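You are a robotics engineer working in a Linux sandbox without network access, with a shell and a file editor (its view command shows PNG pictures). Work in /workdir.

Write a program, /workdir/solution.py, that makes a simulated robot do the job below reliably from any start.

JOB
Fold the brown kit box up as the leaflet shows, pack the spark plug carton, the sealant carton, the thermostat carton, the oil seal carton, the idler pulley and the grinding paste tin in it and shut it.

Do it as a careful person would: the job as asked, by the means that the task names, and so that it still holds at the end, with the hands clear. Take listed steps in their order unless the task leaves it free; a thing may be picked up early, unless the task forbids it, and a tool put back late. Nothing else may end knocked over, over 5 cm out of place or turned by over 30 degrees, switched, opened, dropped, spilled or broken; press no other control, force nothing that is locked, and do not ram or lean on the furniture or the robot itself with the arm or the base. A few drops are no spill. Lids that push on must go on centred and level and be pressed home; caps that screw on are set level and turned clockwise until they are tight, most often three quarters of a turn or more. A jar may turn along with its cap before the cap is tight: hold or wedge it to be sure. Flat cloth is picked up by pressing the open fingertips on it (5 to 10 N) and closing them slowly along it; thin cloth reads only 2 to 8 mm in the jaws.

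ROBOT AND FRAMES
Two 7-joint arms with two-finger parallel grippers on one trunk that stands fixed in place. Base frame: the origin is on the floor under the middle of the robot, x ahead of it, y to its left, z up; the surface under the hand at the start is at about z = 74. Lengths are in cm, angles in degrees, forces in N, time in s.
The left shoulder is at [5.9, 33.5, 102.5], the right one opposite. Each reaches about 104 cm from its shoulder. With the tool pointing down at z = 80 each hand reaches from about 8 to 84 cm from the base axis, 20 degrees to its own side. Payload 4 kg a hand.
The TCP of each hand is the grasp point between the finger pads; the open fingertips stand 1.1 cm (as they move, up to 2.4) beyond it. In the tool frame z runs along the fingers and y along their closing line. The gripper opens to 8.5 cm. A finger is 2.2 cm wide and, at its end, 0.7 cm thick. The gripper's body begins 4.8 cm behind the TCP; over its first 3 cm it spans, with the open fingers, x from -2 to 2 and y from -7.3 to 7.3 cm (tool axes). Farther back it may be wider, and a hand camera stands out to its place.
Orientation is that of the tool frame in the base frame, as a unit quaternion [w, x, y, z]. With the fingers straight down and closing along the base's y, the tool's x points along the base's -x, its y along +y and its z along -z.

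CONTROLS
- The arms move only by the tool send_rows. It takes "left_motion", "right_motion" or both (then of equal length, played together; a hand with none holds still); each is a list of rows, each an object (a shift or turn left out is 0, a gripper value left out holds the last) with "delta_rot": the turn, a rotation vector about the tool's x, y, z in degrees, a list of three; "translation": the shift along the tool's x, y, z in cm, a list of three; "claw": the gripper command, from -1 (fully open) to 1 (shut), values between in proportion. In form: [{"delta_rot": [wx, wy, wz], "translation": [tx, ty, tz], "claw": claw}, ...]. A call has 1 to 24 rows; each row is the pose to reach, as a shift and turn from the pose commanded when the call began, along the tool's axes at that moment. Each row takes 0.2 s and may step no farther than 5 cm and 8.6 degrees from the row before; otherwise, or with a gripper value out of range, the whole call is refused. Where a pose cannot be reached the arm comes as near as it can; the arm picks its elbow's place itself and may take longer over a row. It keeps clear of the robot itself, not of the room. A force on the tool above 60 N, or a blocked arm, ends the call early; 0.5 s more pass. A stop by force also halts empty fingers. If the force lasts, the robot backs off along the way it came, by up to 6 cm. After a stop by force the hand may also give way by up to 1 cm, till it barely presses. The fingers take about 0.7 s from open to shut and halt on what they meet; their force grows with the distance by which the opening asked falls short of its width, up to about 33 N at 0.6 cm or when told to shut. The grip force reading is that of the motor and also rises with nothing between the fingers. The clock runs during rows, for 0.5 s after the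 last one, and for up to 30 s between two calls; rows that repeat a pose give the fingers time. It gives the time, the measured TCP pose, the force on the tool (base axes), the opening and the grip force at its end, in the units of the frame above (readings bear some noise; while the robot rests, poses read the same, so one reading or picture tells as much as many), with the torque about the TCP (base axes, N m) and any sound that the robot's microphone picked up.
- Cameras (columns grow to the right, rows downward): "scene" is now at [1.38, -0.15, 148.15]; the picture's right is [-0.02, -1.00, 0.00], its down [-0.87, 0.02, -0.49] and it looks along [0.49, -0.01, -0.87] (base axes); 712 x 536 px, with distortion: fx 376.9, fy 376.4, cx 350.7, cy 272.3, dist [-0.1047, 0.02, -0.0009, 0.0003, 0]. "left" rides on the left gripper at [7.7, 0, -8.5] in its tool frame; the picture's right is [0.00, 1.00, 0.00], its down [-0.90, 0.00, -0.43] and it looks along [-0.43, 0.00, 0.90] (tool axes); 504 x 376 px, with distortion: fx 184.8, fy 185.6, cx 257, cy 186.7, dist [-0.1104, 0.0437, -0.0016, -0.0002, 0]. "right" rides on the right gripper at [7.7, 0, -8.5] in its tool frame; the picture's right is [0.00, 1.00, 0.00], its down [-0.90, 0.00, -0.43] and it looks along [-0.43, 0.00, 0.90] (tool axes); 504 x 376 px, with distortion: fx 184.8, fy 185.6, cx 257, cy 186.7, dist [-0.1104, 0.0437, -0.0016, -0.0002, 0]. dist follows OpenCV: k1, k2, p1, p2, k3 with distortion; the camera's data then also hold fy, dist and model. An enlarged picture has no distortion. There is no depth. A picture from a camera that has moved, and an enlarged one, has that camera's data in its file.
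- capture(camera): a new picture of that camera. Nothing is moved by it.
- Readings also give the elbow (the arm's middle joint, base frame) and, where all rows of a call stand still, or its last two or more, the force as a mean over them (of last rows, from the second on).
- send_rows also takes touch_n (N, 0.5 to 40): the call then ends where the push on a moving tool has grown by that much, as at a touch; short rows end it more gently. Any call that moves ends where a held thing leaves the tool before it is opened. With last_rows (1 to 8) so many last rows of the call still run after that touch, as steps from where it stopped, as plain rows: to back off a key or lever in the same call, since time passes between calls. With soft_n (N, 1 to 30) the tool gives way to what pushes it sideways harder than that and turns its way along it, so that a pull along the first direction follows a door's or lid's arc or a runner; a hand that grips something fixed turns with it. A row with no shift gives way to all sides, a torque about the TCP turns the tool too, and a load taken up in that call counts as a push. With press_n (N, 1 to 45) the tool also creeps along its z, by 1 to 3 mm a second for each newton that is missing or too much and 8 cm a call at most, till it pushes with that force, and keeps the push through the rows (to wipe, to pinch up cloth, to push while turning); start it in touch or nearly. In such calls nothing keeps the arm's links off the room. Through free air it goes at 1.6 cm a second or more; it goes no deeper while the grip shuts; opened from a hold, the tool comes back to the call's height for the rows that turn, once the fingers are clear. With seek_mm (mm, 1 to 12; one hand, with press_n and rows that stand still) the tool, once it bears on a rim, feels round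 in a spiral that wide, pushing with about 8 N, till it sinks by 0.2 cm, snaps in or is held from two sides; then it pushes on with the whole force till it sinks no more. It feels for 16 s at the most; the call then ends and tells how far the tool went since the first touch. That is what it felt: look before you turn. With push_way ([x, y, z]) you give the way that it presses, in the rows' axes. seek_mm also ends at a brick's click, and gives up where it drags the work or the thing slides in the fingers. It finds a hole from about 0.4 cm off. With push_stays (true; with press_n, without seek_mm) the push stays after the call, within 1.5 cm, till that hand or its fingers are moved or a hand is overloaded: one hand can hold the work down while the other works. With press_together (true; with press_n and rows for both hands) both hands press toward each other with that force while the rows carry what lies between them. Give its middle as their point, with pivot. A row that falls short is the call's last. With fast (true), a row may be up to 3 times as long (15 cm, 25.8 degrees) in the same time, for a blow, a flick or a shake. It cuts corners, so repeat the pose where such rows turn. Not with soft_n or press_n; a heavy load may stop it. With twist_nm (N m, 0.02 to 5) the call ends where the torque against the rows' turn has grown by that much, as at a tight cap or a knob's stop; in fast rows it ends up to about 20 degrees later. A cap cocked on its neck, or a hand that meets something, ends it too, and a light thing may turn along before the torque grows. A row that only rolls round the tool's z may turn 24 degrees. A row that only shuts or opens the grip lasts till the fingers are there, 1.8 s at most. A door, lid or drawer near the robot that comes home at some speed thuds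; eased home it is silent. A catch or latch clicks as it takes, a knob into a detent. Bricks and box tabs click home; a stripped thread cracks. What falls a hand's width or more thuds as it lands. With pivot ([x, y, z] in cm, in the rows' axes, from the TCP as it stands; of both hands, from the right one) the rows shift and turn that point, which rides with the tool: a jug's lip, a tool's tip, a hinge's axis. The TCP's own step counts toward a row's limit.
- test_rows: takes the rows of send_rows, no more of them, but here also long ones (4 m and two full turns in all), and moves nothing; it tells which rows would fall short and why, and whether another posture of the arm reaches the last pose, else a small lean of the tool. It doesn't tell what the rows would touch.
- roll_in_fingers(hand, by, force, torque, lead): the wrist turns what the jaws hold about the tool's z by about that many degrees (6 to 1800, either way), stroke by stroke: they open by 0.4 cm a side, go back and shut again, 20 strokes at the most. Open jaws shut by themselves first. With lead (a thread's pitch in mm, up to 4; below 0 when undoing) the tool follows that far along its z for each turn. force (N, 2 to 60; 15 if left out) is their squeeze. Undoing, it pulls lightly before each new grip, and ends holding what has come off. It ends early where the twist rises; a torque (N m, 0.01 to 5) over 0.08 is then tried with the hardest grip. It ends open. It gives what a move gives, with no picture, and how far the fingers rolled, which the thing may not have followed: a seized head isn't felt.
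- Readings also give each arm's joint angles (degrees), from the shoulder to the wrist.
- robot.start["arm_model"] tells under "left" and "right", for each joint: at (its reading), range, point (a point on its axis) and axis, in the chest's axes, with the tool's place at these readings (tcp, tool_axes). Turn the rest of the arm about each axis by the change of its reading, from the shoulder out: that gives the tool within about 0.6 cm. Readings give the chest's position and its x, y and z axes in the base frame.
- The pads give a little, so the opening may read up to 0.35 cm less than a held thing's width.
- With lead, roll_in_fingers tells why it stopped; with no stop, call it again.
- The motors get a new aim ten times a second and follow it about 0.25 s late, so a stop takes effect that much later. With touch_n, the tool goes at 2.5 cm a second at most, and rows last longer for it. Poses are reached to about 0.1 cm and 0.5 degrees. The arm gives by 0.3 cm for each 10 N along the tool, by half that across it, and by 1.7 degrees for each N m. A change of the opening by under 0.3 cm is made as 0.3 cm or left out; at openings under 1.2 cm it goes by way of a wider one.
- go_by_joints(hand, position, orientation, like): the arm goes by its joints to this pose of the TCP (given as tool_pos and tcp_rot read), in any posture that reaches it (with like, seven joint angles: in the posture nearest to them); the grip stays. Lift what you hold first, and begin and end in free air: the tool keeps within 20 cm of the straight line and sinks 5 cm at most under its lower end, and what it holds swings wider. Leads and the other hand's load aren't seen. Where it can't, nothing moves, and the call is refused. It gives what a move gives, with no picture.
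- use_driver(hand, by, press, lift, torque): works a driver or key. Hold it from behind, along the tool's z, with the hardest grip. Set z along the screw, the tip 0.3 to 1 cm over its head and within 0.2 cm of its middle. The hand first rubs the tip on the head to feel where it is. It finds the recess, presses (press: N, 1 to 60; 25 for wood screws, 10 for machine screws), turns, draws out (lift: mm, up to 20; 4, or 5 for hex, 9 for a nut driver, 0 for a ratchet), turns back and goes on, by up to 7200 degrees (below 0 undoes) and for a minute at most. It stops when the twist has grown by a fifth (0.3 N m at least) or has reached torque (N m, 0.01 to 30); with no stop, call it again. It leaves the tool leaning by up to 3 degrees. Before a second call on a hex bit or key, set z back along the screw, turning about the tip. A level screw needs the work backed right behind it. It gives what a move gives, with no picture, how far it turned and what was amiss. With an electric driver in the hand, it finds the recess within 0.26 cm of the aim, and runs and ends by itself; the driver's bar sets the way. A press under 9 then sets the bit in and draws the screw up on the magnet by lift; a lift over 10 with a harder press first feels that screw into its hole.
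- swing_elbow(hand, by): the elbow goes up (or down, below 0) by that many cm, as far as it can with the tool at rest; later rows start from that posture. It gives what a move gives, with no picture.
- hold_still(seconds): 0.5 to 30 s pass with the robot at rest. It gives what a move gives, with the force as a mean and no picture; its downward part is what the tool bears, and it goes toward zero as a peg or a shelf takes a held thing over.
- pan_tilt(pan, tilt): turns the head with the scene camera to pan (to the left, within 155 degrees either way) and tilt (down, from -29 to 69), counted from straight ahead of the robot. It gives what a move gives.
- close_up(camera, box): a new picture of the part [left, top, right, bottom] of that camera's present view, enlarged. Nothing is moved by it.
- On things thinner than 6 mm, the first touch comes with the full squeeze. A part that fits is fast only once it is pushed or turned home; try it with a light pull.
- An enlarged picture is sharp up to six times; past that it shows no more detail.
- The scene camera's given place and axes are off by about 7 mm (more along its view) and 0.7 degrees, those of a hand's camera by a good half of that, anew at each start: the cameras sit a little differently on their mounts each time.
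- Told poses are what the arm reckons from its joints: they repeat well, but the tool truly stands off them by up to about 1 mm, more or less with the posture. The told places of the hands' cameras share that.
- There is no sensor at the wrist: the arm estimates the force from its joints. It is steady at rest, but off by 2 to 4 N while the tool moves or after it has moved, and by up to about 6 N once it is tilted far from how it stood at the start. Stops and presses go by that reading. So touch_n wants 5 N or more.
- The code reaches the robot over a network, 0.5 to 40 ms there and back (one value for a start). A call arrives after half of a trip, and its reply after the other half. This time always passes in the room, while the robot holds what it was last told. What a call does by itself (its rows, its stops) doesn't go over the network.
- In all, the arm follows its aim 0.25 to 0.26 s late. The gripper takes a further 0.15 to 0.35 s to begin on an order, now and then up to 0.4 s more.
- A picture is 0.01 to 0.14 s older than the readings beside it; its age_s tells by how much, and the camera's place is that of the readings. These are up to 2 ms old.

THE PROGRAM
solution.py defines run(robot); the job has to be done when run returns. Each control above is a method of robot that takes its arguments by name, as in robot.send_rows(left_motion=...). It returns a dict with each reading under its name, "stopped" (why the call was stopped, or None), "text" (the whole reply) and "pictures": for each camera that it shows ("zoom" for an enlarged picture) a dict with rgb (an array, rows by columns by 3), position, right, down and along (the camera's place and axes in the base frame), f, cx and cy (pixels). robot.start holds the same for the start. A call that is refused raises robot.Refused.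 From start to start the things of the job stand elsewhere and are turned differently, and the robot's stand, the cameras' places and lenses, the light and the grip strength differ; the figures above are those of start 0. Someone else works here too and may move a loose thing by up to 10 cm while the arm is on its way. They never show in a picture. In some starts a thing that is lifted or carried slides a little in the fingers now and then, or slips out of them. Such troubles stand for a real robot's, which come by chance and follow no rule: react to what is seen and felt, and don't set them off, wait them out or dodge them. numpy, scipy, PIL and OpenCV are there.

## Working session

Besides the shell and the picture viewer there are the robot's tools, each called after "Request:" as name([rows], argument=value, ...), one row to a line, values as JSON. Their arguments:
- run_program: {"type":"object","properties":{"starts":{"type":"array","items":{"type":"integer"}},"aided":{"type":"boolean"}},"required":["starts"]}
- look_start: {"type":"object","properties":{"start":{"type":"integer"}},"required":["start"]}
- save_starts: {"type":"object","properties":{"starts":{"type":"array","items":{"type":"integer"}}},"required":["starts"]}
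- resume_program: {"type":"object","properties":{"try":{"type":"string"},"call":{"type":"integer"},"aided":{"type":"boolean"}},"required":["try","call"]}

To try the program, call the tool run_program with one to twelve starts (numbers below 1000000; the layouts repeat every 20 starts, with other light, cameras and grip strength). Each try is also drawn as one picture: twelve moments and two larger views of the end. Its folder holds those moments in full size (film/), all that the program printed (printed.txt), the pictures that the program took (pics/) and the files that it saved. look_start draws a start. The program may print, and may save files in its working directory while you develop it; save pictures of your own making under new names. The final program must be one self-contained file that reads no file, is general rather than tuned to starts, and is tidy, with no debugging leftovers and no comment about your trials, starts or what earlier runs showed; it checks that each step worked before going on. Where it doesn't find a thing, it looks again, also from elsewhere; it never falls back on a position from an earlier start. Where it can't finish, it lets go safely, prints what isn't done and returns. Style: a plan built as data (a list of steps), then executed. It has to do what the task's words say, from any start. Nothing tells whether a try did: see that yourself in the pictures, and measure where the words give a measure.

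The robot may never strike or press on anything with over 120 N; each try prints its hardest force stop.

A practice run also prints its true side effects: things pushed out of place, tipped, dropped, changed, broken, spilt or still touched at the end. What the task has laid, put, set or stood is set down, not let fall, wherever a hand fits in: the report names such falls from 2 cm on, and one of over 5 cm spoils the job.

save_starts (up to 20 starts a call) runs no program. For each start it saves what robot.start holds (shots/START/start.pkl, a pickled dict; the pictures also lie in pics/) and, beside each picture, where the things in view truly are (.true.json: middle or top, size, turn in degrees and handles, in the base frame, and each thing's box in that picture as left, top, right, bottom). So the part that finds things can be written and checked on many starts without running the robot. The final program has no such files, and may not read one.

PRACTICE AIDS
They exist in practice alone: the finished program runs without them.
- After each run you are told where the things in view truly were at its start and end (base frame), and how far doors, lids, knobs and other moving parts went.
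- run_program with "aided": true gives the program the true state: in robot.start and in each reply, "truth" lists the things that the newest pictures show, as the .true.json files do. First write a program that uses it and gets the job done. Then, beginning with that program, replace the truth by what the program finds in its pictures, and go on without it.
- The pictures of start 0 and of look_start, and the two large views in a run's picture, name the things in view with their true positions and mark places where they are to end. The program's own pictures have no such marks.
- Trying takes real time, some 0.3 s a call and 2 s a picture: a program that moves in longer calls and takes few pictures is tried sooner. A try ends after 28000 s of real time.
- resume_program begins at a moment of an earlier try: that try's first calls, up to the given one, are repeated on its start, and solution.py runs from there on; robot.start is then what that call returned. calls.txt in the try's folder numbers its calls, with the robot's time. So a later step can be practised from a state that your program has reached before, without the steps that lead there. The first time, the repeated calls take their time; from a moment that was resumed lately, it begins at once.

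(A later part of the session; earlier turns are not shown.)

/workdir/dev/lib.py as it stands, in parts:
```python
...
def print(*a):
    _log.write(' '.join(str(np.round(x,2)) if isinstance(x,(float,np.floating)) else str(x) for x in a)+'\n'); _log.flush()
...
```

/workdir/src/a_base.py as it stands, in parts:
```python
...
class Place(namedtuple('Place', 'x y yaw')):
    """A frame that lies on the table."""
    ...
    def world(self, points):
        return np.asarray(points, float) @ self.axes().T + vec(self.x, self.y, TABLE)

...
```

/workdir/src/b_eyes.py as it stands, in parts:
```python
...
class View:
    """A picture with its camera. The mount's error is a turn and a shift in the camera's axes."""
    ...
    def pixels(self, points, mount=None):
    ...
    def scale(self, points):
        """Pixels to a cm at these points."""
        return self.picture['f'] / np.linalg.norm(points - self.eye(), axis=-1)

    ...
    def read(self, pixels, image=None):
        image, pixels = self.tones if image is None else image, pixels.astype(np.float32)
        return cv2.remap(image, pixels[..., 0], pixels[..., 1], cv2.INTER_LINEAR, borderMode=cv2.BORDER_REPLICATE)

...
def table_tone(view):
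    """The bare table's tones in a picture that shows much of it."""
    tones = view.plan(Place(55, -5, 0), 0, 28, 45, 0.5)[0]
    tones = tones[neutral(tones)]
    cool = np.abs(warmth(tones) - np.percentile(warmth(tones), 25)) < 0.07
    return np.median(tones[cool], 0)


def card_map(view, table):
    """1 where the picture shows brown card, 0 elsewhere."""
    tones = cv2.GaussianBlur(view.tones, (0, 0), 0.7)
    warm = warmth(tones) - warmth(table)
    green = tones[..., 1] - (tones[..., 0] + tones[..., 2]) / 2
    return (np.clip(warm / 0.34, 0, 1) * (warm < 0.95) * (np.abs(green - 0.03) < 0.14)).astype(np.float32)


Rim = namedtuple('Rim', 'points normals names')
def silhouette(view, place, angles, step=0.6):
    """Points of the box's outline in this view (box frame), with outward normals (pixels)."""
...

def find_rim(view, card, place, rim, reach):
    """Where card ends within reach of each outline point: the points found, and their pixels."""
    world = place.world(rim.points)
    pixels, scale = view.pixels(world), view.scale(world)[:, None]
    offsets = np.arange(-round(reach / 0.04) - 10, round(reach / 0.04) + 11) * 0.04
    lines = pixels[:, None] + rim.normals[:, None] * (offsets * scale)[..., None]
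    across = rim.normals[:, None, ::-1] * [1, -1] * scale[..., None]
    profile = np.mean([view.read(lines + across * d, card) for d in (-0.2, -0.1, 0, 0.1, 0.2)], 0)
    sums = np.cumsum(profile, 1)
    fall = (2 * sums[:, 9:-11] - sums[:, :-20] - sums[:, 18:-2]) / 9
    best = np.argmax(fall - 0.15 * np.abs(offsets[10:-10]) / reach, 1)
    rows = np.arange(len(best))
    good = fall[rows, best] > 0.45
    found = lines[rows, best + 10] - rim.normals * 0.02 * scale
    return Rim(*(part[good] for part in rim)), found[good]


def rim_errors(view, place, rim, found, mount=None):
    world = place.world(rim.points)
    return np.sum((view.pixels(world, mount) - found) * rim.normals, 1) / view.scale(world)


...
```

View /workdir/start0/pics/000_scene.png

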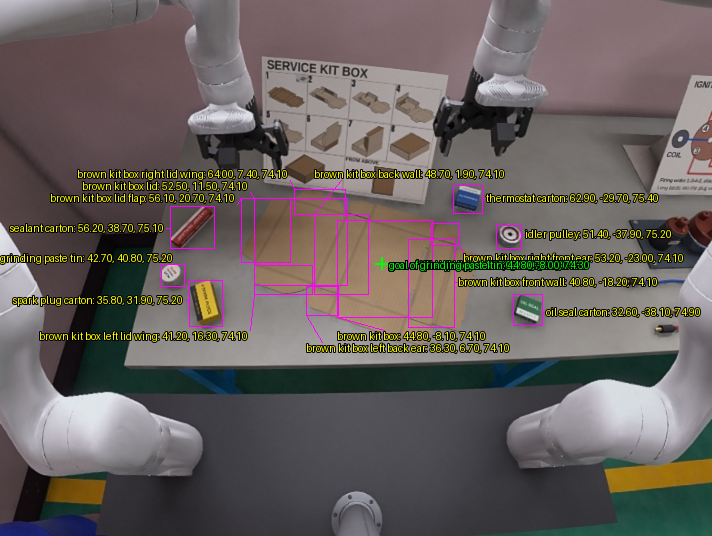

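```bash
cd /workdir; cat > dev/tv2.py <<'E'
import sys,json,pickle,time
exec(open('/workdir/src/a_base.py').read()+open('/workdir/src/b_eyes.py').read())
np.set_printoptions(precision=2,suppress=True,linewidth=200)
n=int(sys.argv[1])
s=pickle.load(open(f'/workdir/shots/{n}/start.pkl','rb')); T={t['name']:t for t in json.load(open(f'/workdir/shots/{n}/pics/000_scene.true.json'))['things']}
b=T['brown kit box']; p=Place(*b['centre'][:2],b['yaw']); ims=[]
for c in('scene','left','right'):
    v=View(s['pictures'][c],c,np.zeros(6)); t=table_tone(v); card=card_map(v,t)
    rim=silhouette(v,p,{}); seen,found=find_rim(v,card,p,rim,1.6)
    print(c,t,len(rim.points),len(found),rim_errors(v,p,seen,found)[::8])
    k=3; im=cv2.resize(np.ascontiguousarray(s['pictures'][c]['rgb'][...,::-1]),None,fx=k,fy=k); cm=cv2.resize((card*255).astype(np.uint8),None,fx=k,fy=k)
    U=v.pixels(p.world(rim.points))
    for u,nn in zip(U,rim.normals): cv2.line(im,tuple(int(a) for a in (u+.5)*k),tuple(int(a) for a in (u+.5+nn*3)*k),(0,0,255),1)
    for u in found: cv2.circle(im,tuple(int(a) for a in (u+.5)*k),1,(0,255,0),-1)
    cx,cy=(v.pixels(p.world([[0,5,0]]))[0]*k).astype(int); 
    f=lambda a:cv2.getRectSubPix(a,(640,480),(float(cx),float(cy)))
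    ims.append(np.vstack([f(im),cv2.cvtColor(f(cm),cv2.COLOR_GRAY2BGR)]))
cv2.imwrite('/workdir/pics/t.png',np.hstack(ims))
E
python3 dev/tv2.py 0
```

```text
scene [4.82 4.79 4.76] 245 8 [0.18]
left [4.94 4.88 4.85] 183 37 [0.06 0.18 0.26 0.06 0.18]
right [4.95 4.92 4.9 ] 228 0 []
```

View /workdir/pics/t.png

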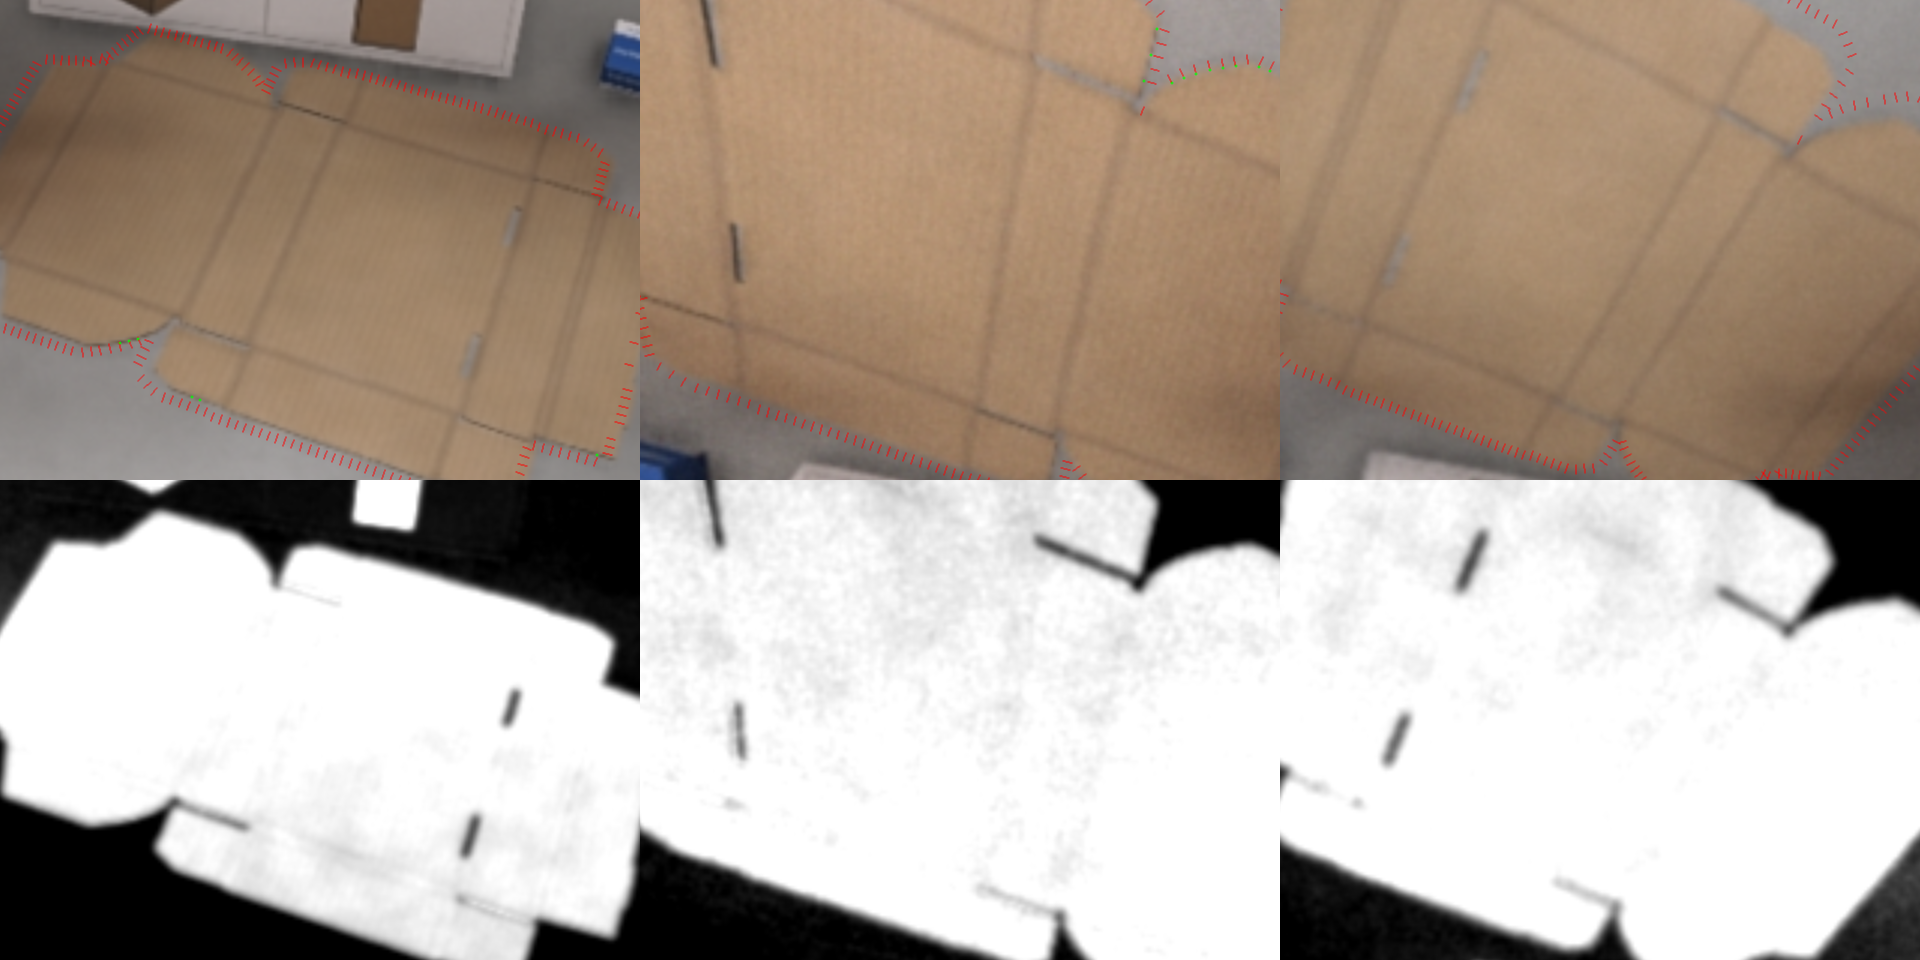

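```bash
cd /workdir; python3 - <<'E'
import re
s=open('src/b_eyes.py').read()
a=s.index('def find_rim'); b=s.index('def rim_errors')
s=s[:a]+'''def find_rim(view, card, place, rim, reach):
    """Where card ends within reach of each outline point: the points found, and their pixels."""
    world = place.world(rim.points)
    pixels, limit = view.pixels(world), reach * view.scale(world)[:, None] + 1
    offsets = np.arange(-2 * int(limit.max()) - 10, 2 * int(limit.max()) + 11) / 2
    lines = pixels[:, None] + rim.normals[:, None] * offsets[:, None]
    across = rim.normals[:, None, ::-1] * [1, -1]
    profile = np.mean([view.read(lines + across * d, card) for d in range(-2, 3)], 0)
    windows = np.lib.stride_tricks.sliding_window_view(profile, 21, 1)
    fall = windows[..., :10].mean(-1) - windows[..., 11:].mean(-1)
    off = np.abs(offsets[10:-10]) / limit
    best = np.argmax(np.where(off <= 1, fall - 0.2 * off, -1), 1)
    window = windows[np.arange(len(best)), best]
    inner, outer = window[:, :4].mean(1), window[:, -4:].mean(1)
    good = (inner > 0.7) & (outer < 0.3)
    share = (window[:, 4:-4].mean(1) - outer) / np.maximum(inner - outer, 0.1)
    found = pixels + rim.normals * (offsets[best + 10] + 6.5 * (share - 0.5))[:, None]
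    return Rim(*(part[good] for part in rim)), found[good]


'''+s[b:]
s=s.replace("np.clip(warm / 0.34, 0, 1)","np.clip(warm / 0.35, -0.2, 1.4)").replace('"""1 where the picture shows brown card, 0 elsewhere."""','"""About 1 where the picture shows brown card, about 0 elsewhere."""')
open('src/b_eyes.py','w').write(s)
E
python3 dev/tv.py 0 1 2 3 4 5 6 7 8 9 10 11 12 13 14 15 16 17 18 19
```

```text
0 [ 0.02 -0.99 -0.34] 0.98 [ 0.07 -0.4  -0.58] 158 edge 0.59 [ 22.07 -13.1    0.  ] leaf 0.32 [ 66.79   1.38 -12.  ] 1.0 0.4
     spa 0.79 0.7/0 | sea 0.67 1.9/-180 | the 0.77 0.5/0 | oil 0.71 0.2/0 | idl 0.55 0.4/0 | gri 0.92 0.9/0 9.2
1 [-0.55 -0.08 -0.4 ] 0.85 [-0.39 -0.08 -0.34] 99 edge 0.26 [ 26.61 -22.28   0.  ] leaf 0.35 [ 75.7  -13.81  12.  ] 0.9 0.4
     spa 0.77 1.6/-180 | sea 0.70 0.3/0 | the 0.68 0.7/0 | oil 0.63 0.6/-1 | idl 0.17 63.8/0 | gri 0.94 0.4/0 8.9
2 [-0.68 -0.92 -0.33] 0.83 [0.03 0.26 0.21] 123 edge 0.47 [ 21.93 -17.24   0.  ] leaf 0.35 [63.63  3.59  4.5 ] 0.9 0.4
     spa 0.69 1.3/0 | sea 0.53 1.2/-180 | the 0.69 0.5/-2 | oil 0.69 0.6/-1 | idl 0.59 0.3/0 | gri 0.91 0.0/0 9.0
3 [0.16 0.83 0.54] 0.8 [-0.23  0.29  0.05] 153 edge 0.3 [ 36.87 -21.61   0.  ] leaf 0.35 [ 78.36 -14.66   9.  ] 1.0 0.5
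     spa 0.61 1.5/-179 | sea 0.58 20.6/15 | the 0.68 0.6/0 | oil 0.65 0.6/-1 | idl 0.58 0.8/0 | gri 0.93 0.4/0 8.8
4 [ 0.14 -0.04  0.44] 0.51 [ 0.79 -0.59 -0.46] 185 edge 0.54 [ 32.79 -18.79   0.  ] leaf 0.27 [ 79.87 -14.64 -15.  ] 1.0 0.4
     spa 0.35 63.2/-9 | sea 0.68 1.1/0 | the 0.64 0.9/-1 | oil 0.60 0.9/1 | idl 0.44 1.1/0 | gri 0.76 0.9/0 9.0
5 [ 2.93 -0.62  0.15] 0.58 [ 0.44 -0.5  -0.24] 194 edge 0.52 [ 32.24 -23.     0.  ] leaf 0.24 [ 79.84 -19.97  -7.5 ] 1.0 0.4
     spa 0.79 1.5/-180 | sea 0.59 28.2/97 | the 0.76 0.5/0 | oil 0.63 86.3/-58 | idl 0.57 0.7/0 | gri 0.90 0.8/0 9.0
6 [ 1.21  1.24 -0.33] 0.93 [ 0.12  0.17 -0.39] 72 edge 0.32 [ 41.92 -27.13   0.  ] leaf 0.35 [ 82.2  -15.86   3.  ] 1.0 0.4
     spa 0.66 1.9/-180 | sea 0.65 0.6/0 | the 0.79 1.4/-179 | oil 0.69 0.5/0 | idl 0.32 0.4/0 | gri 0.88 0.0/0 8.8
7 [-1.12  1.61 -0.76] 0.75 [0.35 0.1  0.43] 138 edge 0.43 [37.25 -7.    0.  ] leaf 0.34 [77.48  3.12  7.5 ] 0.8 0.4
     spa 0.67 1.8/-180 | sea 0.57 1.3/-1 | the 0.60 0.2/0 | oil 0.63 0.2/2 | idl 0.51 0.3/0 | gri 0.90 0.5/0 8.8
8 [ 1.22  0.79 -0.07] 0.51 [ 0.18 -0.11 -0.01] 142 edge 0.64 [ 37.08 -12.71   0.  ] leaf 0.33 [ 87.    -4.19 -16.5 ] 0.8 0.3
     spa 0.71 1.2/-179 | sea 0.36 34.7/165 | the 0.73 0.1/1 | oil 0.69 0.2/0 | idl 0.37 66.3/0 | gri 0.92 0.5/0 8.4
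9 [-0.28 -0.25 -0.18] 0.46 [0.02 0.17 0.44] 206 edge 0.61 [ 31.92 -22.13   0.  ] leaf 0.25 [ 79.06 -14.52 -10.5 ] 0.9 0.4
     spa 0.57 1.3/-179 | sea 0.58 39.5/-81 | the 0.66 0.4/1 | oil 0.69 0.4/0 | idl 0.63 0.4/0 | gri 0.92 0.1/0 8.2
10 [-0.08  0.98 -0.45] 0.55 [-0.14 -0.05 -0.47] 143 edge 0.63 [ 21.76 -12.65   0.  ] leaf 0.33 [63.97  0.97 -1.5 ] 0.8 0.4
     spa 0.70 1.6/-180 | sea 0.64 0.2/-180 | the 0.67 0.4/0 | oil 0.63 84.0/-5 | idl 0.62 0.3/0 | gri 0.92 0.4/0 8.2
11 [-0.41 -0.71 -0.99] 0.55 [ 0.79 -0.38 -0.73] 156 edge 0.46 [ 32.56 -17.65  -0.5 ] leaf 0.35 [ 76.91 -20.09   6.  ] 0.8 0.3
     spa 0.71 2.0/-180 | sea 0.51 1.4/-3 | the 0.67 1.8/179 | oil 0.70 0.4/0 | idl 0.66 0.5/0 | gri 0.92 1.1/0 8.5
12 [ 0.61 -0.39  0.23] 0.8 [-0.27  0.35  0.15] 132 edge 0.54 [ 26.63 -11.95   0.  ] leaf 0.35 [65.11  5.98  3.  ] 0.9 0.4
     spa 0.61 1.9/11 | sea 0.65 1.4/0 | the 0.69 1.0/179 | oil 0.68 0.7/0 | idl 0.51 0.6/0 | gri 0.93 0.4/0 8.7
13 [-0.13 -0.33 -0.1 ] 0.83 [ 0.43 -0.42 -0.04] 160 edge 0.47 [ 27.32 -22.75  -0.5 ] leaf 0.35 [ 75.88 -15.84  -1.5 ] 0.9 0.4
     spa 0.60 1.6/179 | sea 0.73 1.0/0 | the 0.74 0.2/0 | oil 0.63 72.5/143 | idl 0.58 0.4/0 | gri 0.93 0.9/0 8.8
14 [ 2.01  1.12 -0.17] 0.37 [ 0.28  0.12 -0.07] 99 edge 0.27 [ 37.18 -22.28   0.  ] leaf 0.35 [85.52 -9.99 -3.  ] 0.9 0.4
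     spa 0.63 1.9/-180 | sea 0.59 54.0/91 | the 0.59 0.3/1 | oil 0.64 83.8/102 | idl 0.52 0.4/0 | gri 0.92 0.3/0 9.4
15 [ 1.41  0.32 -0.04] 0.84 [ 0.49 -0.2  -0.35] 145 edge 0.36 [ 42.24 -12.56  -0.5 ] leaf 0.35 [83.37 -8.51 -3.  ] 1.1 0.4
     spa 0.19 22.6/159 | sea 0.57 0.8/-1 | the 0.65 0.7/0 | oil 0.62 99.7/-98 | idl 0.53 0.2/0 | gri 0.91 0.8/0 9.2
16 [1.83 0.6  0.26] 0.45 [ 0.28 -0.07  0.14] 190 edge 0.57 [ 37.08 -17.67   0.  ] leaf 0.24 [ 83.79 -14.33  -9.  ] 0.9 0.4
     spa 0.66 1.6/-180 | sea 0.64 0.5/0 | the 0.71 0.3/1 | oil 0.68 0.2/1 | idl 0.65 0.1/0 | gri 0.93 0.4/0 9.4
17 [0.   1.83 0.3 ] 0.49 [ 0.08 -0.12 -0.05] 161 edge 0.54 [42.08 -7.72  0.  ] leaf 0.31 [89.2  0.4  4.5] 0.9 0.4
     spa 0.50 2.2/179 | sea 0.44 112.6/-153 | the 0.71 0.0/-1 | oil 0.64 0.3/-1 | idl 0.11 40.2/0 | gri 0.93 0.6/0 9.6
18 [-1.9  -1.07  0.59] 0.54 [0.06 0.09 0.68] 194 edge 0.48 [ 41.86 -22.11   0.  ] leaf 0.33 [ 88.48 -20.17  -9.  ] 1.0 0.4
     spa 0.44 1.2/-180 | sea 0.58 47.1/154 | the 0.71 0.4/2 | oil 0.71 0.4/0 | idl 0.11 57.6/0 | gri 0.91 0.3/0 8.8
19 [-0.04 -0.19  0.33] 0.64 [0.18 0.12 0.26] 175 edge 0.37 [ 36.98 -27.18   0.  ] leaf 0.35 [ 76.68 -29.33   1.5 ] 0.8 0.3
     spa 0.68 1.8/-179 | sea 0.59 34.2/-32 | the 0.77 0.3/0 | oil 0.63 90.4/-166 | idl 0.45 0.3/0 | gri 0.85 0.1/0 8.5
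```

```bash
cd /workdir; grep -n "jump(" dev/e*.py | cut -c1-260; for f in $(grep -l dragged runs/*/*/log.txt runs/*/log.txt 2>/dev/null); do echo $f; grep -A1 dragged $f | cut -c1-200; done; grep -n "drag(" dev/e*.py | cut -c1-240
```

```text
dev/e3.py:7:    jump(g,'left',W(-6,22,25),RL,FLIP); jump(g,'right',W(-10,-18,25),RR,FLIP)
dev/e4.py:7:    jump(g,'right',W(-10,-18,25),RR,FLIP)
dev/e5.py:7:    jump(g,'left',W(-2,22,25),RL,FLIP);jump(g,'right',W(-10,-18,25),RR,FLIP)
dev/e6.py:7:    jump(g,'left',W(-2,22,25),RL,FLIP);jump(g,'right',W(-10,-18,25),RR,FLIP)
dev/e7.py:7:    jump(g,'left',W(-2,22,25),RL,FLIP);jump(g,'right',W(-10,-18,25),RR,FLIP)
dev/e8.py:69:    jump(g,'left',j.W(0,14,22),posed(j.D(0,1,0),j.D(0,1,0),22),FLIP);jump(g,'right',j.W(-10,-10,22),posed(j.D(0,-1,0)),FLIP)
runs/047_start8/log.txt
2 134s dragged | iw=93 fw=90 wt=86 lfe=90 ls=89 | [-2.5 -2.2] -8 t0 F[4. 2. 8.] w0.00/23 tip[-7.  15.4  0.6]
2 134s dragged | iw=93 fw=90 wt=86 lfe=90 ls=89 | [-2.5 -2.2] -8 t0 F[0. 2. 8.] w0.00/24 tip[-3.1 -2.9  0.6]
[55.  -9.3 74. ] -8.02
```

View /workdir/pics/tops.png

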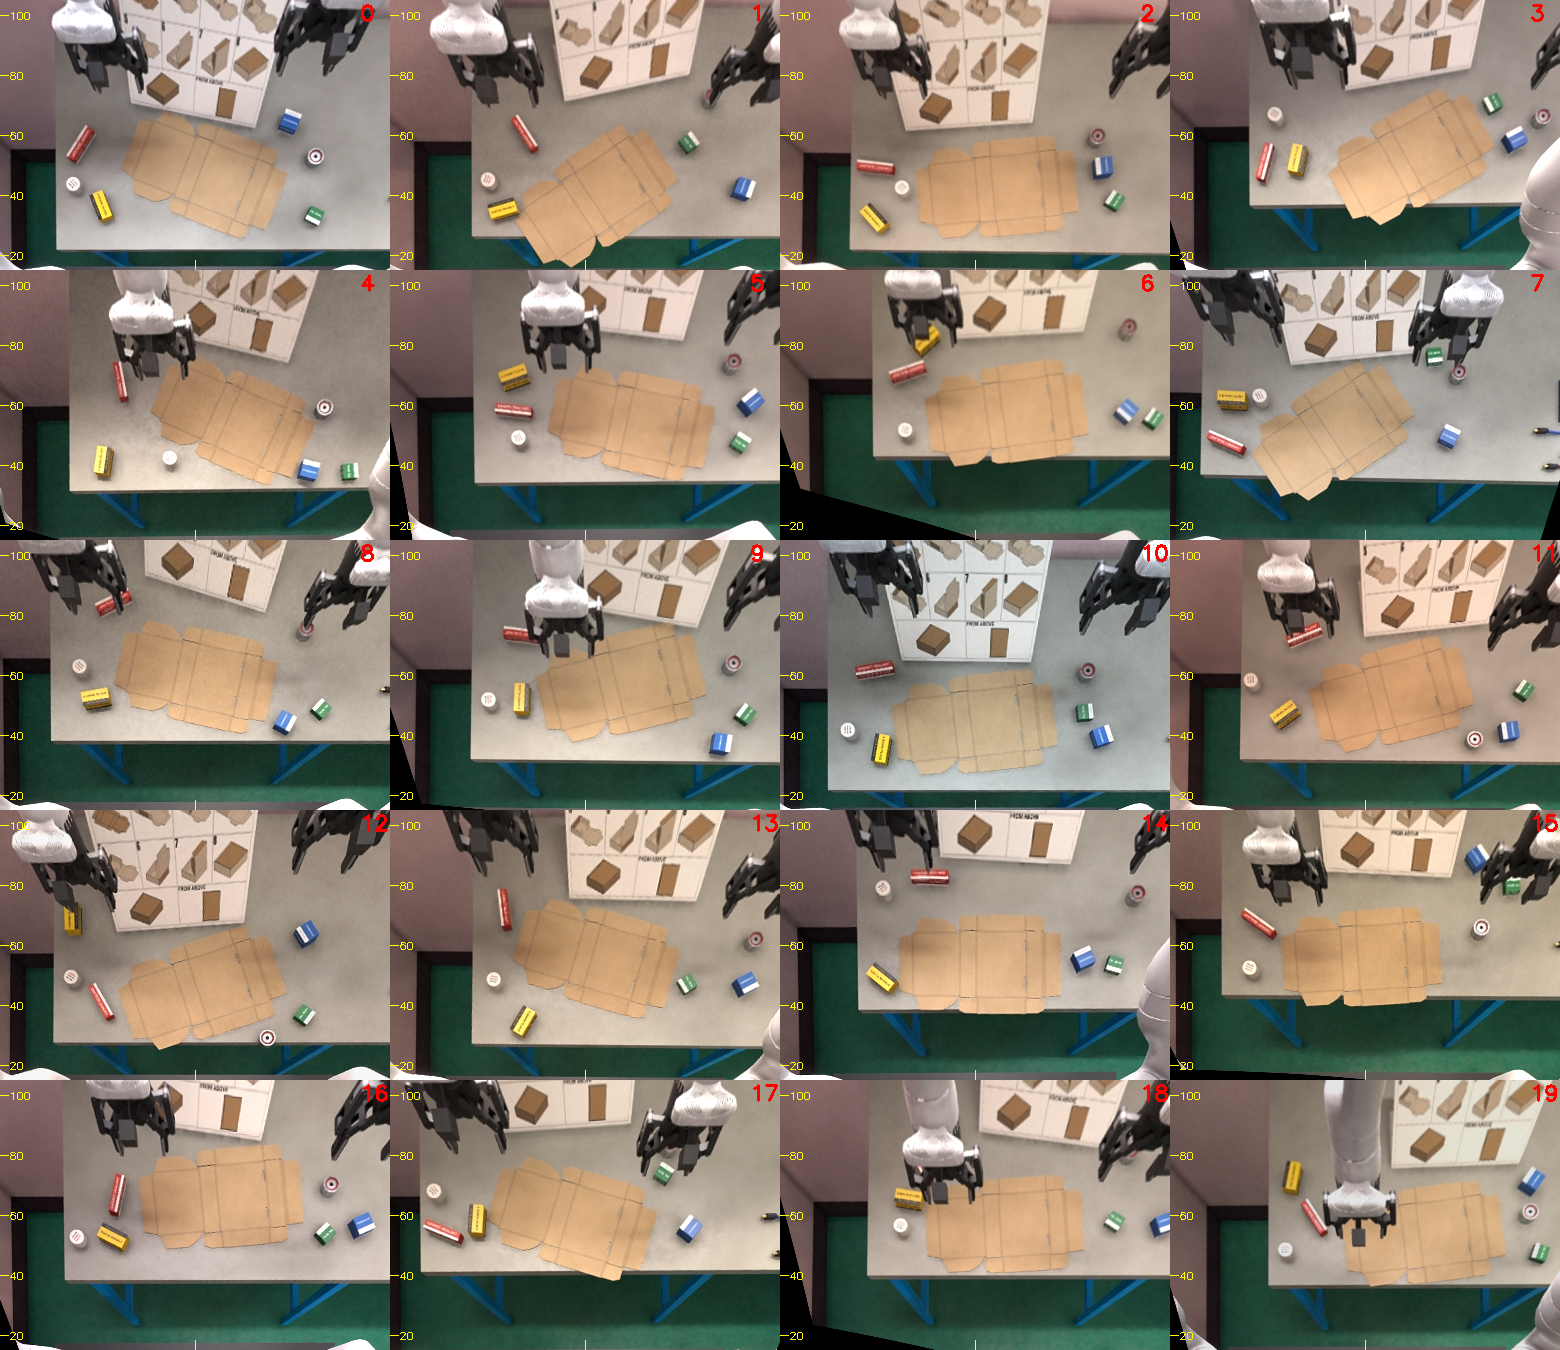

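```bash
cd /workdir; cat dev/tops.py; python3 - <<'E'
import cv2,numpy as np
ims=[cv2.imread(f'shots/{n}/pics/000_scene.png')[70:420,60:712] for n in (3,4,5,8,9,14,15,17,18)]
cv2.imwrite('pics/t.png',np.vstack([np.hstack(ims[i:i+3]) for i in (0,3,6)]))
E
```

```text
import pickle,json,numpy as np,cv2
exec(open('lib.py').read().split("_log=open")[0])
ims=[]
S=3.0
for n in range(20):
    st=pickle.load(open(f'/workdir/shots/{n}/start.pkl','rb')); c=st['pictures']['scene']
    c={k:(np.array(v) if isinstance(v,list) else v) for k,v in c.items()}
    xs=np.arange(105,15,-1/S); ys=np.arange(65,-65,-1/S)
    P=np.stack([*np.meshgrid(xs,ys,indexing='ij'),np.full((len(xs),len(ys)),74.)],-1)
    uv=project(c,P.reshape(-1,3)).reshape(len(xs),len(ys),2).astype(np.float32)
    im=cv2.remap(np.ascontiguousarray(c['rgb'][...,::-1]),uv[...,0],uv[...,1],cv2.INTER_LINEAR)
    im=cv2.convertScaleAbs(im,alpha=min(1.8,220/np.percentile(im,95)))
    for x in range(20,105,20): cv2.line(im,(0,int((105-x)*S)),(8,int((105-x)*S)),(0,255,255),1); cv2.putText(im,str(x),(9,int((105-x)*S)+4),0,0.35,(0,255,255),1)
    cv2.line(im,(int(65*S),260),(int(65*S),270),(0,255,255),1)
    cv2.putText(im,str(n),(360,20),0,0.7,(0,0,255),2)
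    ims.append(im)
cv2.imwrite('/workdir/pics/tops.png',np.vstack([np.hstack(ims[i:i+4]) for i in range(0,20,4)]))
```

View /workdir/pics/t.png

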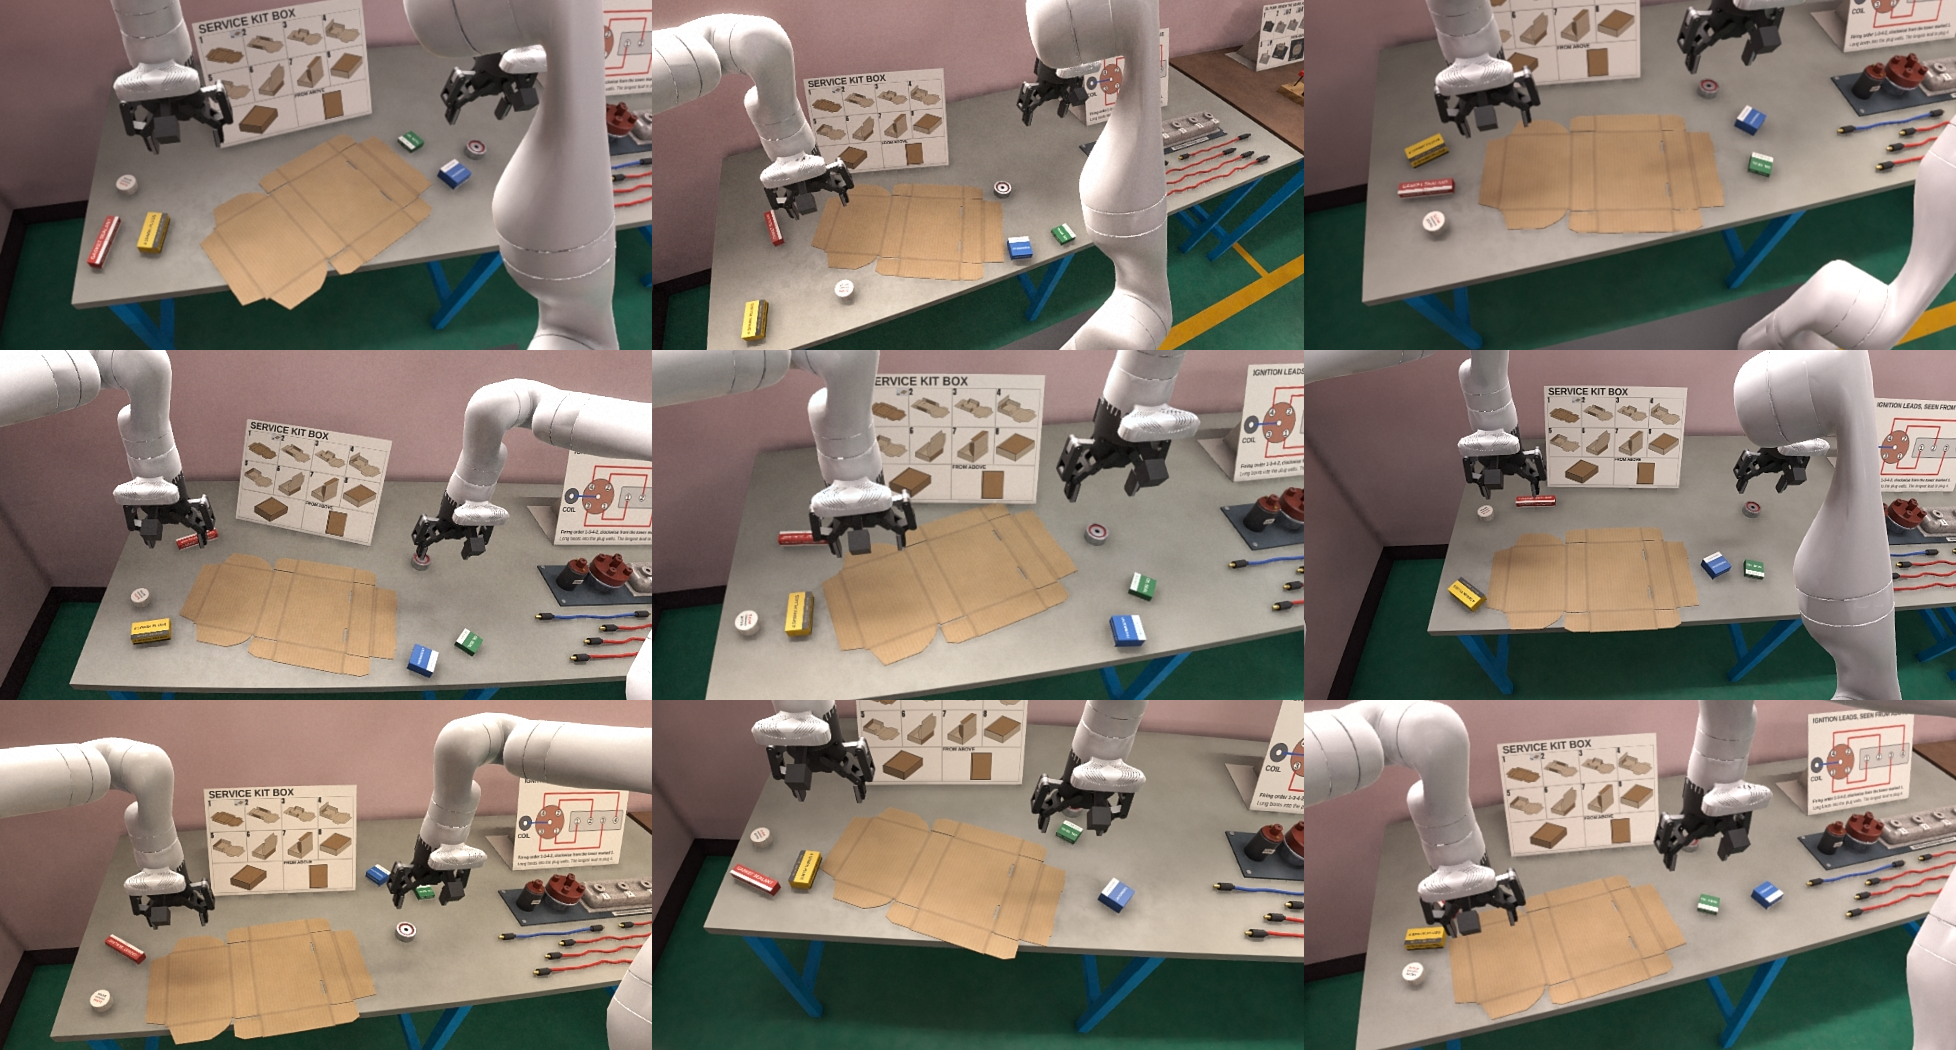

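```bash
cd /workdir; ls runs | tr '\n' ' '; echo; ls runs/047_start8; cat runs/047_start8/log.txt | cut -c1-220; grep -ln "move\|slide\|shift" dev/e*.py dev/job0.py; sed -n 1,200p dev/e12.py | cut -c1-220 | head -40
```

```text
002_start0 003_start10 004_start10 005_start10 006_start10 007_start8 008_start8 009_start8 010_start8 011_start8 012_start8 013_start13 013_start8 014_start8 015_start8 016_start8 017_start8 018_start8 019_start8 020_start8 021_start8 022_start8 023_start8 024_start8 025_start8 026_start8 027_start8 028_start8 029_start8 030_start8 031_start8 032_start8 033_start8 034_start8 035_start8 036_start8 037_start8 038_start8 039_start8 040_start8 041_start8 042_start8 043_start8 044_start8 045_start8 046_start8 047_start8 048_start8 049_start8 050_start8 051_start8 052_start8 053_start8 054_start8 055_start8 056_start8 057_start8 
calls.txt
film
film.png
log.txt
pics
printed.txt
solution.py
2 134s dragged | iw=93 fw=90 wt=86 lfe=90 ls=89 | [-2.5 -2.2] -8 t0 F[4. 2. 8.] w0.00/23 tip[-7.  15.4  0.6]
2 134s dragged | iw=93 fw=90 wt=86 lfe=90 ls=89 | [-2.5 -2.2] -8 t0 F[0. 2. 8.] w0.00/24 tip[-3.1 -2.9  0.6]
[55.  -9.3 74. ] -8.02
6 146s ear over | rbe=160 rs=91 iw=93 fw=90 wt=86 lfe=90 ls=89 | [-0.   0.1] -8 t0 F[-0. -0.  0.] w1.82/1 tip[9.8 4.6 1.9]
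7 148s ear rest | iw=93 fw=90 wt=86 rbe=88 lfe=90 rs=91 ls=89 | [-0.   0.1] -8 t0 F[ 1. -1. -0.] w4.22/0 tip[ 9.5 12.9  7.8]
10 157s ear over | lbe=160 ls=90 iw=93 fw=90 wt=86 lfe=90 rs=91 rbe=88 | [-0.   0.1] -8 t0 F[ 0.  1. -0.] w1.82/0 tip[-9.9  4.7  1.8]
11 158s ear rest | iw=93 fw=90 wt=86 lbe=88 lfe=90 rs=91 ls=90 rbe=88 | [-0.   0.1] -8 t0 F[ 0. -1. -0.] w4.22/0 tip[-9.6 12.8  7.9]
13 166s up | llw=43 rbe=88 lbe=88 rs=91 | [0.8 0.3] -8 t0 F[-9.  1.  3.] w0.00/26 tip[-13.2  23.    3. ]
14 169s arc | llw=71 rbe=88 lbe=88 rs=91 | [0.8 0.3] -8 t0 F[-4.  1.  2.] w0.00/26 tip[-12.2  22.9   2.8]
  GAP 1.9 row 7 of 26
16 175s over | llw=148 rbe=88 lbe=88 rs=91 | [0.8 0.3] -8 t0 F[-1. -0.  4.] w0.00/26 tip[-7.6 23.   1.5]
17 177s rest | llw=85 rbe=88 lbe=88 rs=91 | [0.8 0.3] -8 t0 F[ 0.  1. -1.] w0.00/26 tip[-12.3  22.9   5.9]
19 185s up | rlw=51 llw=85 lbe=88 rbe=88 ls=90 | [-0.2  0.2] -7 t0 F[10.  4.  3.] w0.00/26 tip[13.1 23.3  3.5]
20 188s arc | rlw=77 llw=85 lbe=88 rbe=88 ls=90 | [-0.2  0.2] -7 t0 F[ 5. -0.  0.] w0.00/26 tip[12.2 22.9  2.7]
  GAP 1.9 row 7 of 26
22 194s over | rlw=152 llw=85 lbe=88 rbe=88 ls=90 | [-0.2  0.2] -7 t0 F[2. 0. 4.] w0.00/26 tip[ 7.7 23.   1.6]
23 196s rest | rlw=87 llw=85 lbe=88 rbe=88 ls=90 | [-0.2  0.2] -7 t0 F[ 2.  0. -0.] w0.00/27 tip[12.4 22.9  5.8]
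26 206s up | lf=52 lbe=88 rbe=88 llw=85 rlw=87 ls=90 | [0.2 0. ] -7 t0 F[ 0. 14. 12.] w0.00/26 tip[ 0.1 32.   3.5]
27 208s arc | lf=85 lbe=88 rbe=88 llw=85 rlw=87 ls=90 | [0.2 0. ] -7 t0 F[ 2.  3. -2.] w0.00/26 tip[-0.  30.6  2.4]
29 215s over | lf=172 lbe=88 rbe=88 llw=85 rlw=87 ls=90 | [0.2 0. ] -7 t0 F[-2.  4. 10.] w0.00/26 tip[ 0.1 26.2  0.6]
30 216s rest | lf=100 lbe=88 rbe=88 llw=85 rlw=87 ls=90 | [0.2 0. ] -7 t0 F[ 1.  1. -1.] w0.00/26 tip[-0.  30.9  5.8]
def run(robot):
    j=Job(robot); g=j.g; g.w['right']=5; j.roll()
```

```bash
cd /workdir; for r in 020 021 022 023; do echo $r; cat runs/${r}_*/log.txt | cut -c1-200 | head -14; done; sed -n 60,90p dev/e8.py | cut -c1-260; python3 - <<'E'
import pickle
s=pickle.load(open('shots/0/start.pkl','rb')); print(s.keys()); print(s['arm_model']['left']['range']); print(s['text'][:1500])
E
```

```text
020
jump left [  -6.   66.  -79.   49. -134.  -86.   59.] 0.0 [-5.8, 65.8, -78.2, 49.9, -134.5, -85.2, 58.4] 11.6
jump right [ -13.   43.  -78.   96. -137.  -77.    5.] 0.0 [-12.3, 42.2, -76.0, 96.0, -137.9, -76.0, 6.6] 21.3
4 26s up |  | [ 0.4 -0.1] -12 t0 F[ 1.  0. -2.] w0.00/26 tip[-14.5  -0.1   3.3]
5 29s rest |  | [ 0.4 -0.1] -12 t0 F[0. 1. 0.] w0.00/26 tip[-18.   -0.1   0.2]
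6 31s arc |  | [ 0.4 -0.1] -12 t0 F[-0.  0.  0.] w0.00/27 tip[-14.   -0.1   3.3]
7 36s over |  | [ 0.4 -0.1] -12 t0 F[-1. -1. -0.] w0.00/26 tip[-7.6 -0.1  2.7]
8 38s rest |  | [ 0.4 -0.1] -12 t0 F[ 1. -0. -0.] w0.00/26 tip[-12.9  -0.1   6.9]
  stopped 9 stopped in row 9 (right hand): the force on the tool passed its limit at 82 N (the readings are from after the stop) (hand on the other arm); the commanded pose is now the measured one
  stopped 10 stopped in row 4 (left hand): the force on the tool passed its limit at 65 N (the readings are from after the stop) (hand on the other arm); the commanded pose is now the measured one
10 41s up |  | [-0.1  0.1] -12 t0 F[ 1. -4.  3.] w0.00/0 tip[0.2 7.3 6.3]
11 45s rest |  | [0.3 0.2] -12 t0 F[-5. -1. 18.] w0.03/2 tip[16.5  0.4  0.2]
12 47s arc |  | [-1.3  0.2] -12 t0 F[-0. -1. -1.] w0.00/0 tip[12.8  0.3  2.1]
13 51s over |  | [-1.3  0.2] -12 t0 F[ 2. -0.  1.] w0.00/0 tip[6.4 0.3 1.7]
14 53s rest |  | [-1.3  0.2] -12 t0 F[-0.  0. -1.] w0.00/0 tip[11.8  0.4  5.7]
021
2 25s hold |  | [0.1 0. ] -12 t0 F[-12.   5.  36.] w0.00/23 tip[4.  0.4 0.7]
5 (6.5, 13) {'t0': 3, 'dz': 0.4, 'push': 1.0, 'dwell': 0, 'z': 0.05} [ 0.02 -0.03  0.1 ] 0.8 F[-0.  0.] z1.29 [57.8 -8. ] rest 0.8 -12.0
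8 (3, 6, 9.5, 13) {'t0': 3, 'dz': 0.4, 'push': 1.0, 'dwell': 0, 'z': 0.05} [0.02 0.03 0.1 ] 10.8 F[11. -1.] z1.10 [57.9 -8. ] rest 0.0 -12.0
11 (1, 2.5, 4.5, 7, 10, 13) {'t0': 3, 'dz': 0.4, 'push': 1.0, 'dwell': 0, 'z': 0.05} [ 0.01 -0.04  0.06] 11.4 F[11. -2.] z1.20 [57.9 -8. ] rest 0.0 -12.0
14 (6.5, 13) {'t0': 3, 'dz': 0.4, 'push': 1.0, 'dwell': 3, 'z': 0.05} [ 0.   -0.05  0.01] 0.0 F[ 0. -0.] z1.25 [58.  -8.1] rest 0.0 -11.8
17 (3, 6, 9.5, 13) {'t0': 3, 'dz': 0.4, 'push': 1.0, 'dwell': 3, 'z': 0.05} [ 0.   -0.03  0.03] 10.6 F[12. -2.] z1.11 [58.  -8.1] rest 0.0 -11.8
20 (3, 6, 9.5, 13) {'t0': 0, 'dz': 0.4, 'push': 1.0, 'dwell': 0, 'z': 0.05} [0.04 0.04 0.  ] 9.6 F[11. -1.] z1.04 [58.  -8.1] rest 0.0 -11.8
23 (3, 6, 9.5, 13) {'t0': -3, 'dz': 0.4, 'push': 1.0, 'dwell': 0, 'z': 0.05} [ 0.09 -0.04 -0.  ] 0.9 F[ 0. -0.] z1.15 [58.  -8.1] rest 0.9 -11.8
26 (3, 6, 9.5, 13) {'t0': 3, 'dz': 0.4, 'push': 1.5, 'dwell': 0, 'z': 0.05} [ 0.03 -0.01 -0.02] 9.0 F[17.  0.] z0.91 [58.4 -8.2] rest 0.0 -11.8
29 (3, 6, 9.5, 13) {'t0': 3, 'dz': 0.15, 'push': 1.0, 'dwell': 0, 'z': 0.05} [ 0.1  -0.04 -0.01] 0.2 F[ 0. -1.] z1.20 [58.4 -8.2] rest 0.2 -11.0
32 (3, 6, 9.5, 13) {'t0': 3, 'dz': 0.8, 'push': 1.0, 'dwell': 0, 'z': 0.05} [ 0.12 -0.02  0.03] 10.5 F[16. -1.] z1.08 [58.4 -8.2] rest 0.0 -11.0
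35 (3, 6, 9.5, 13) {'t0': 3, 'dz': 0.4, 'push': 0.5, 'dwell': 0, 'z': 0.05} [ 0.06 -0.06 -0.04] 0.4 F[ 1. -1.] z1.29 [58.4 -8.2] rest 0.4 -11.0
022
  GAP 0.8 row 16 of 17
023
2 28s up |  | [0.5 0. ] -12 t0 F[ 0.  0. -1.] w0.00/26 tip[-14.7  -0.1   2.9]
3 30s rest |  | [0.5 0. ] -12 t0 F[-1. -0. -1.] w0.00/26 tip[-17.9  -0.2   0.3]
4 32s arc |  | [0.5 0. ] -12 t0 F[-1. -0.  0.] w0.00/26 tip[-14.   -0.1   3.4]
5 36s over |  | [0.5 0. ] -12 t0 F[-2.  1.  1.] w0.00/27 tip[-7.7 -0.1  2.6]
6 38s rest |  | [0.5 0. ] -12 t0 F[-0. -0. -1.] w0.00/26 tip[-12.9  -0.1   6.9]
8 45s up |  | [-0.2 -0. ] -12 t0 F[-0. -2. -1.] w0.00/26 tip[14.6 -0.   2.9]
9 48s rest |  | [-0.2 -0.1] -12 t0 F[-2. -1.  0.] w0.00/26 tip[17.9 -0.1  0.4]
10 50s arc |  | [-0.2 -0.1] -12 t0 F[ 1. -1.  0.] w0.00/26 tip[14.  -0.1  3.4]
11 54s over |  | [-0.2 -0.1] -12 t0 F[ 0. -1.  0.] w0.00/27 tip[ 7.6 -0.   2.6]
12 55s rest |  | [-0.2 -0.1] -12 t0 F[ 1.  0. -1.] w0.00/27 tip[12.8  0.   6.9]
17 64s ear over |  | [0. 0.] -12 t0 F[-0.  1. -0.] w0.00/27 tip[ 7.5 -5.2  2. ]
18 66s ear rest |  | [0. 0.] -12 t0 F[-0. -0.  0.] w0.00/27 tip[  7.2 -10.    9. ]
21 75s ear over |  | [0. 0.] -12 t0 F[-0. -1. -1.] w0.00/26 tip[-7.6 -5.2  2. ]
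22 77s ear rest |  | [0. 0.] -12 t0 F[-0. -0. -1.] w0.00/26 tip[ -7.2 -10.1   9.1]
        g=s.g; R=posed(s.D(0,sy,0))
        def at(a,z=2.0,off=1.5):
            c,sn=np.cos(np.radians(a)),np.sin(np.radians(a)); r=4.0
            return (s.W(sx*(10.9-r*sn+off*c),sy*(7.82+r*c+off*sn),z),R,0)
        g.tips(h,[at(-20,9),at(-20)],free=True)
        g.tips(h,[at(a) for a in (0,25,50,75,100,120,135,goal)]+[at(goal)]*int(wait/0.2)); s.rep('ear over',h)
        g.tips(h,[at(goal-25),at(goal-50),at(goal-70),at(goal-70,9)]); s.rep('ear rest',h)
def run(robot):
    j=Job(robot); g=j.g
    jump(g,'left',j.W(0,14,22),posed(j.D(0,1,0),j.D(0,1,0),22),FLIP);jump(g,'right',j.W(-10,-10,22),posed(j.D(0,-1,0)),FLIP)
    j.hold('left',0,5.5)
    j.fold('right',-10.65,-2.5,(-1,0),5.35,148); j.zoom(); j.fit()
    j.fold('right',10.65,-2.5,(1,0),5.35,148,narrow=False); j.zoom(); j.fit()
    j.ear('right',1,-1); j.ear('right',-1,-1); j.zoom()
dict_keys(['stopped', 'text', 'clock', 'left_tool_pos', 'left_tcp_rot', 'left_ft_force', 'left_wrist_torque', 'left_width', 'left_grip_force', 'left_joint angles', 'left_elbow', 'right_tool_pos', 'right_tcp_rot', 'right_ft_force', 'right_wrist_torque', 'right_width', 'right_grip_force', 'right_joint angles', 'right_elbow', 'chest position', 'chest axes', 'head pan, tilt', 'pictures', 'arm_model'])
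[[-175.0, 175.0], [-126.0, 126.0], [-175.0, 175.0], [2.0, 145.0], [-175.0, 175.0], [-117.0, 117.0], [-175.0, 175.0]]
clock: 0.0
left_tool_pos: [51.31, 17.77, 99.57]
left_tcp_rot: [0.0, 0.0, 1.0, 0.0]
left_ft_force: [0.0, 0.0, 0.0]
left_wrist_torque: [0.0, 0.0, 0.0]
left_width: 8.52
left_grip_force: 0.1
left_joint angles: [-8.2, 32.1, -44.5, 82.0, 22.6, 75.1, 142.3]
left_elbow: [27.6, 36.89, 138.41]
right_tool_pos: [50.17, -20.89, 104.2]
right_tcp_rot: [0.0, -0.001, 1.0, 0.0]
right_ft_force: [0.0, 0.0, 0.0]
right_wrist_torque: [0.0, 0.0, 0.0]
right_width: 8.52
right_grip_force: 0.1
right_joint angles: [-15.0, 28.4, -49.3, 79.9, 21.4, 81.3, 146.1]
right_elbow: [24.8, -38.8, 139.69]
chest position: [-0.01, 0.01, 102.5]
chest axes: [[1.0, 0.0004, 0.0], [-0.0004, 1.0, 0.0], [0.0, 0.0, 1.0]]
head pan, tilt: [-1.2, 60.7]
```

```bash
cd /workdir; sed -n '/^def run/,$p' runs/047_start8/solution.py | cut -c1-220 | head -20; for f in runs/0[3-4]*/solution.py; do if sed -n '/^def run/,$p' $f | grep -q "drag"; then echo $f; sed -n '/^def run/,$p' $f | grep drag | cut -c1-200; fi; done
```

```text
def run(robot):
    s=j=Job(robot); g=j.g; g.w['right']=3
    j.drag((54,-10),0)
    j.ear('left',1,1,(0,0),wait=2); j.ear('left',-1,1,(0,0),wait=2); j.fit()
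    for sx in(-1,1):
        j.fold('left',sx*10.2,23,(sx,0),4.5,160,(-4*sx,21.5),'',wait=3.6); j.fit()
    j.fold('left',0,28.7,(0,1),4.35,182,(0,16.5),'',wait=3.6,cam=j.D(-1,0,0)); j.fit()
    j.zoom((0,14,3),110)
runs/047_start8/solution.py
    j.drag((54,-10),0)
```

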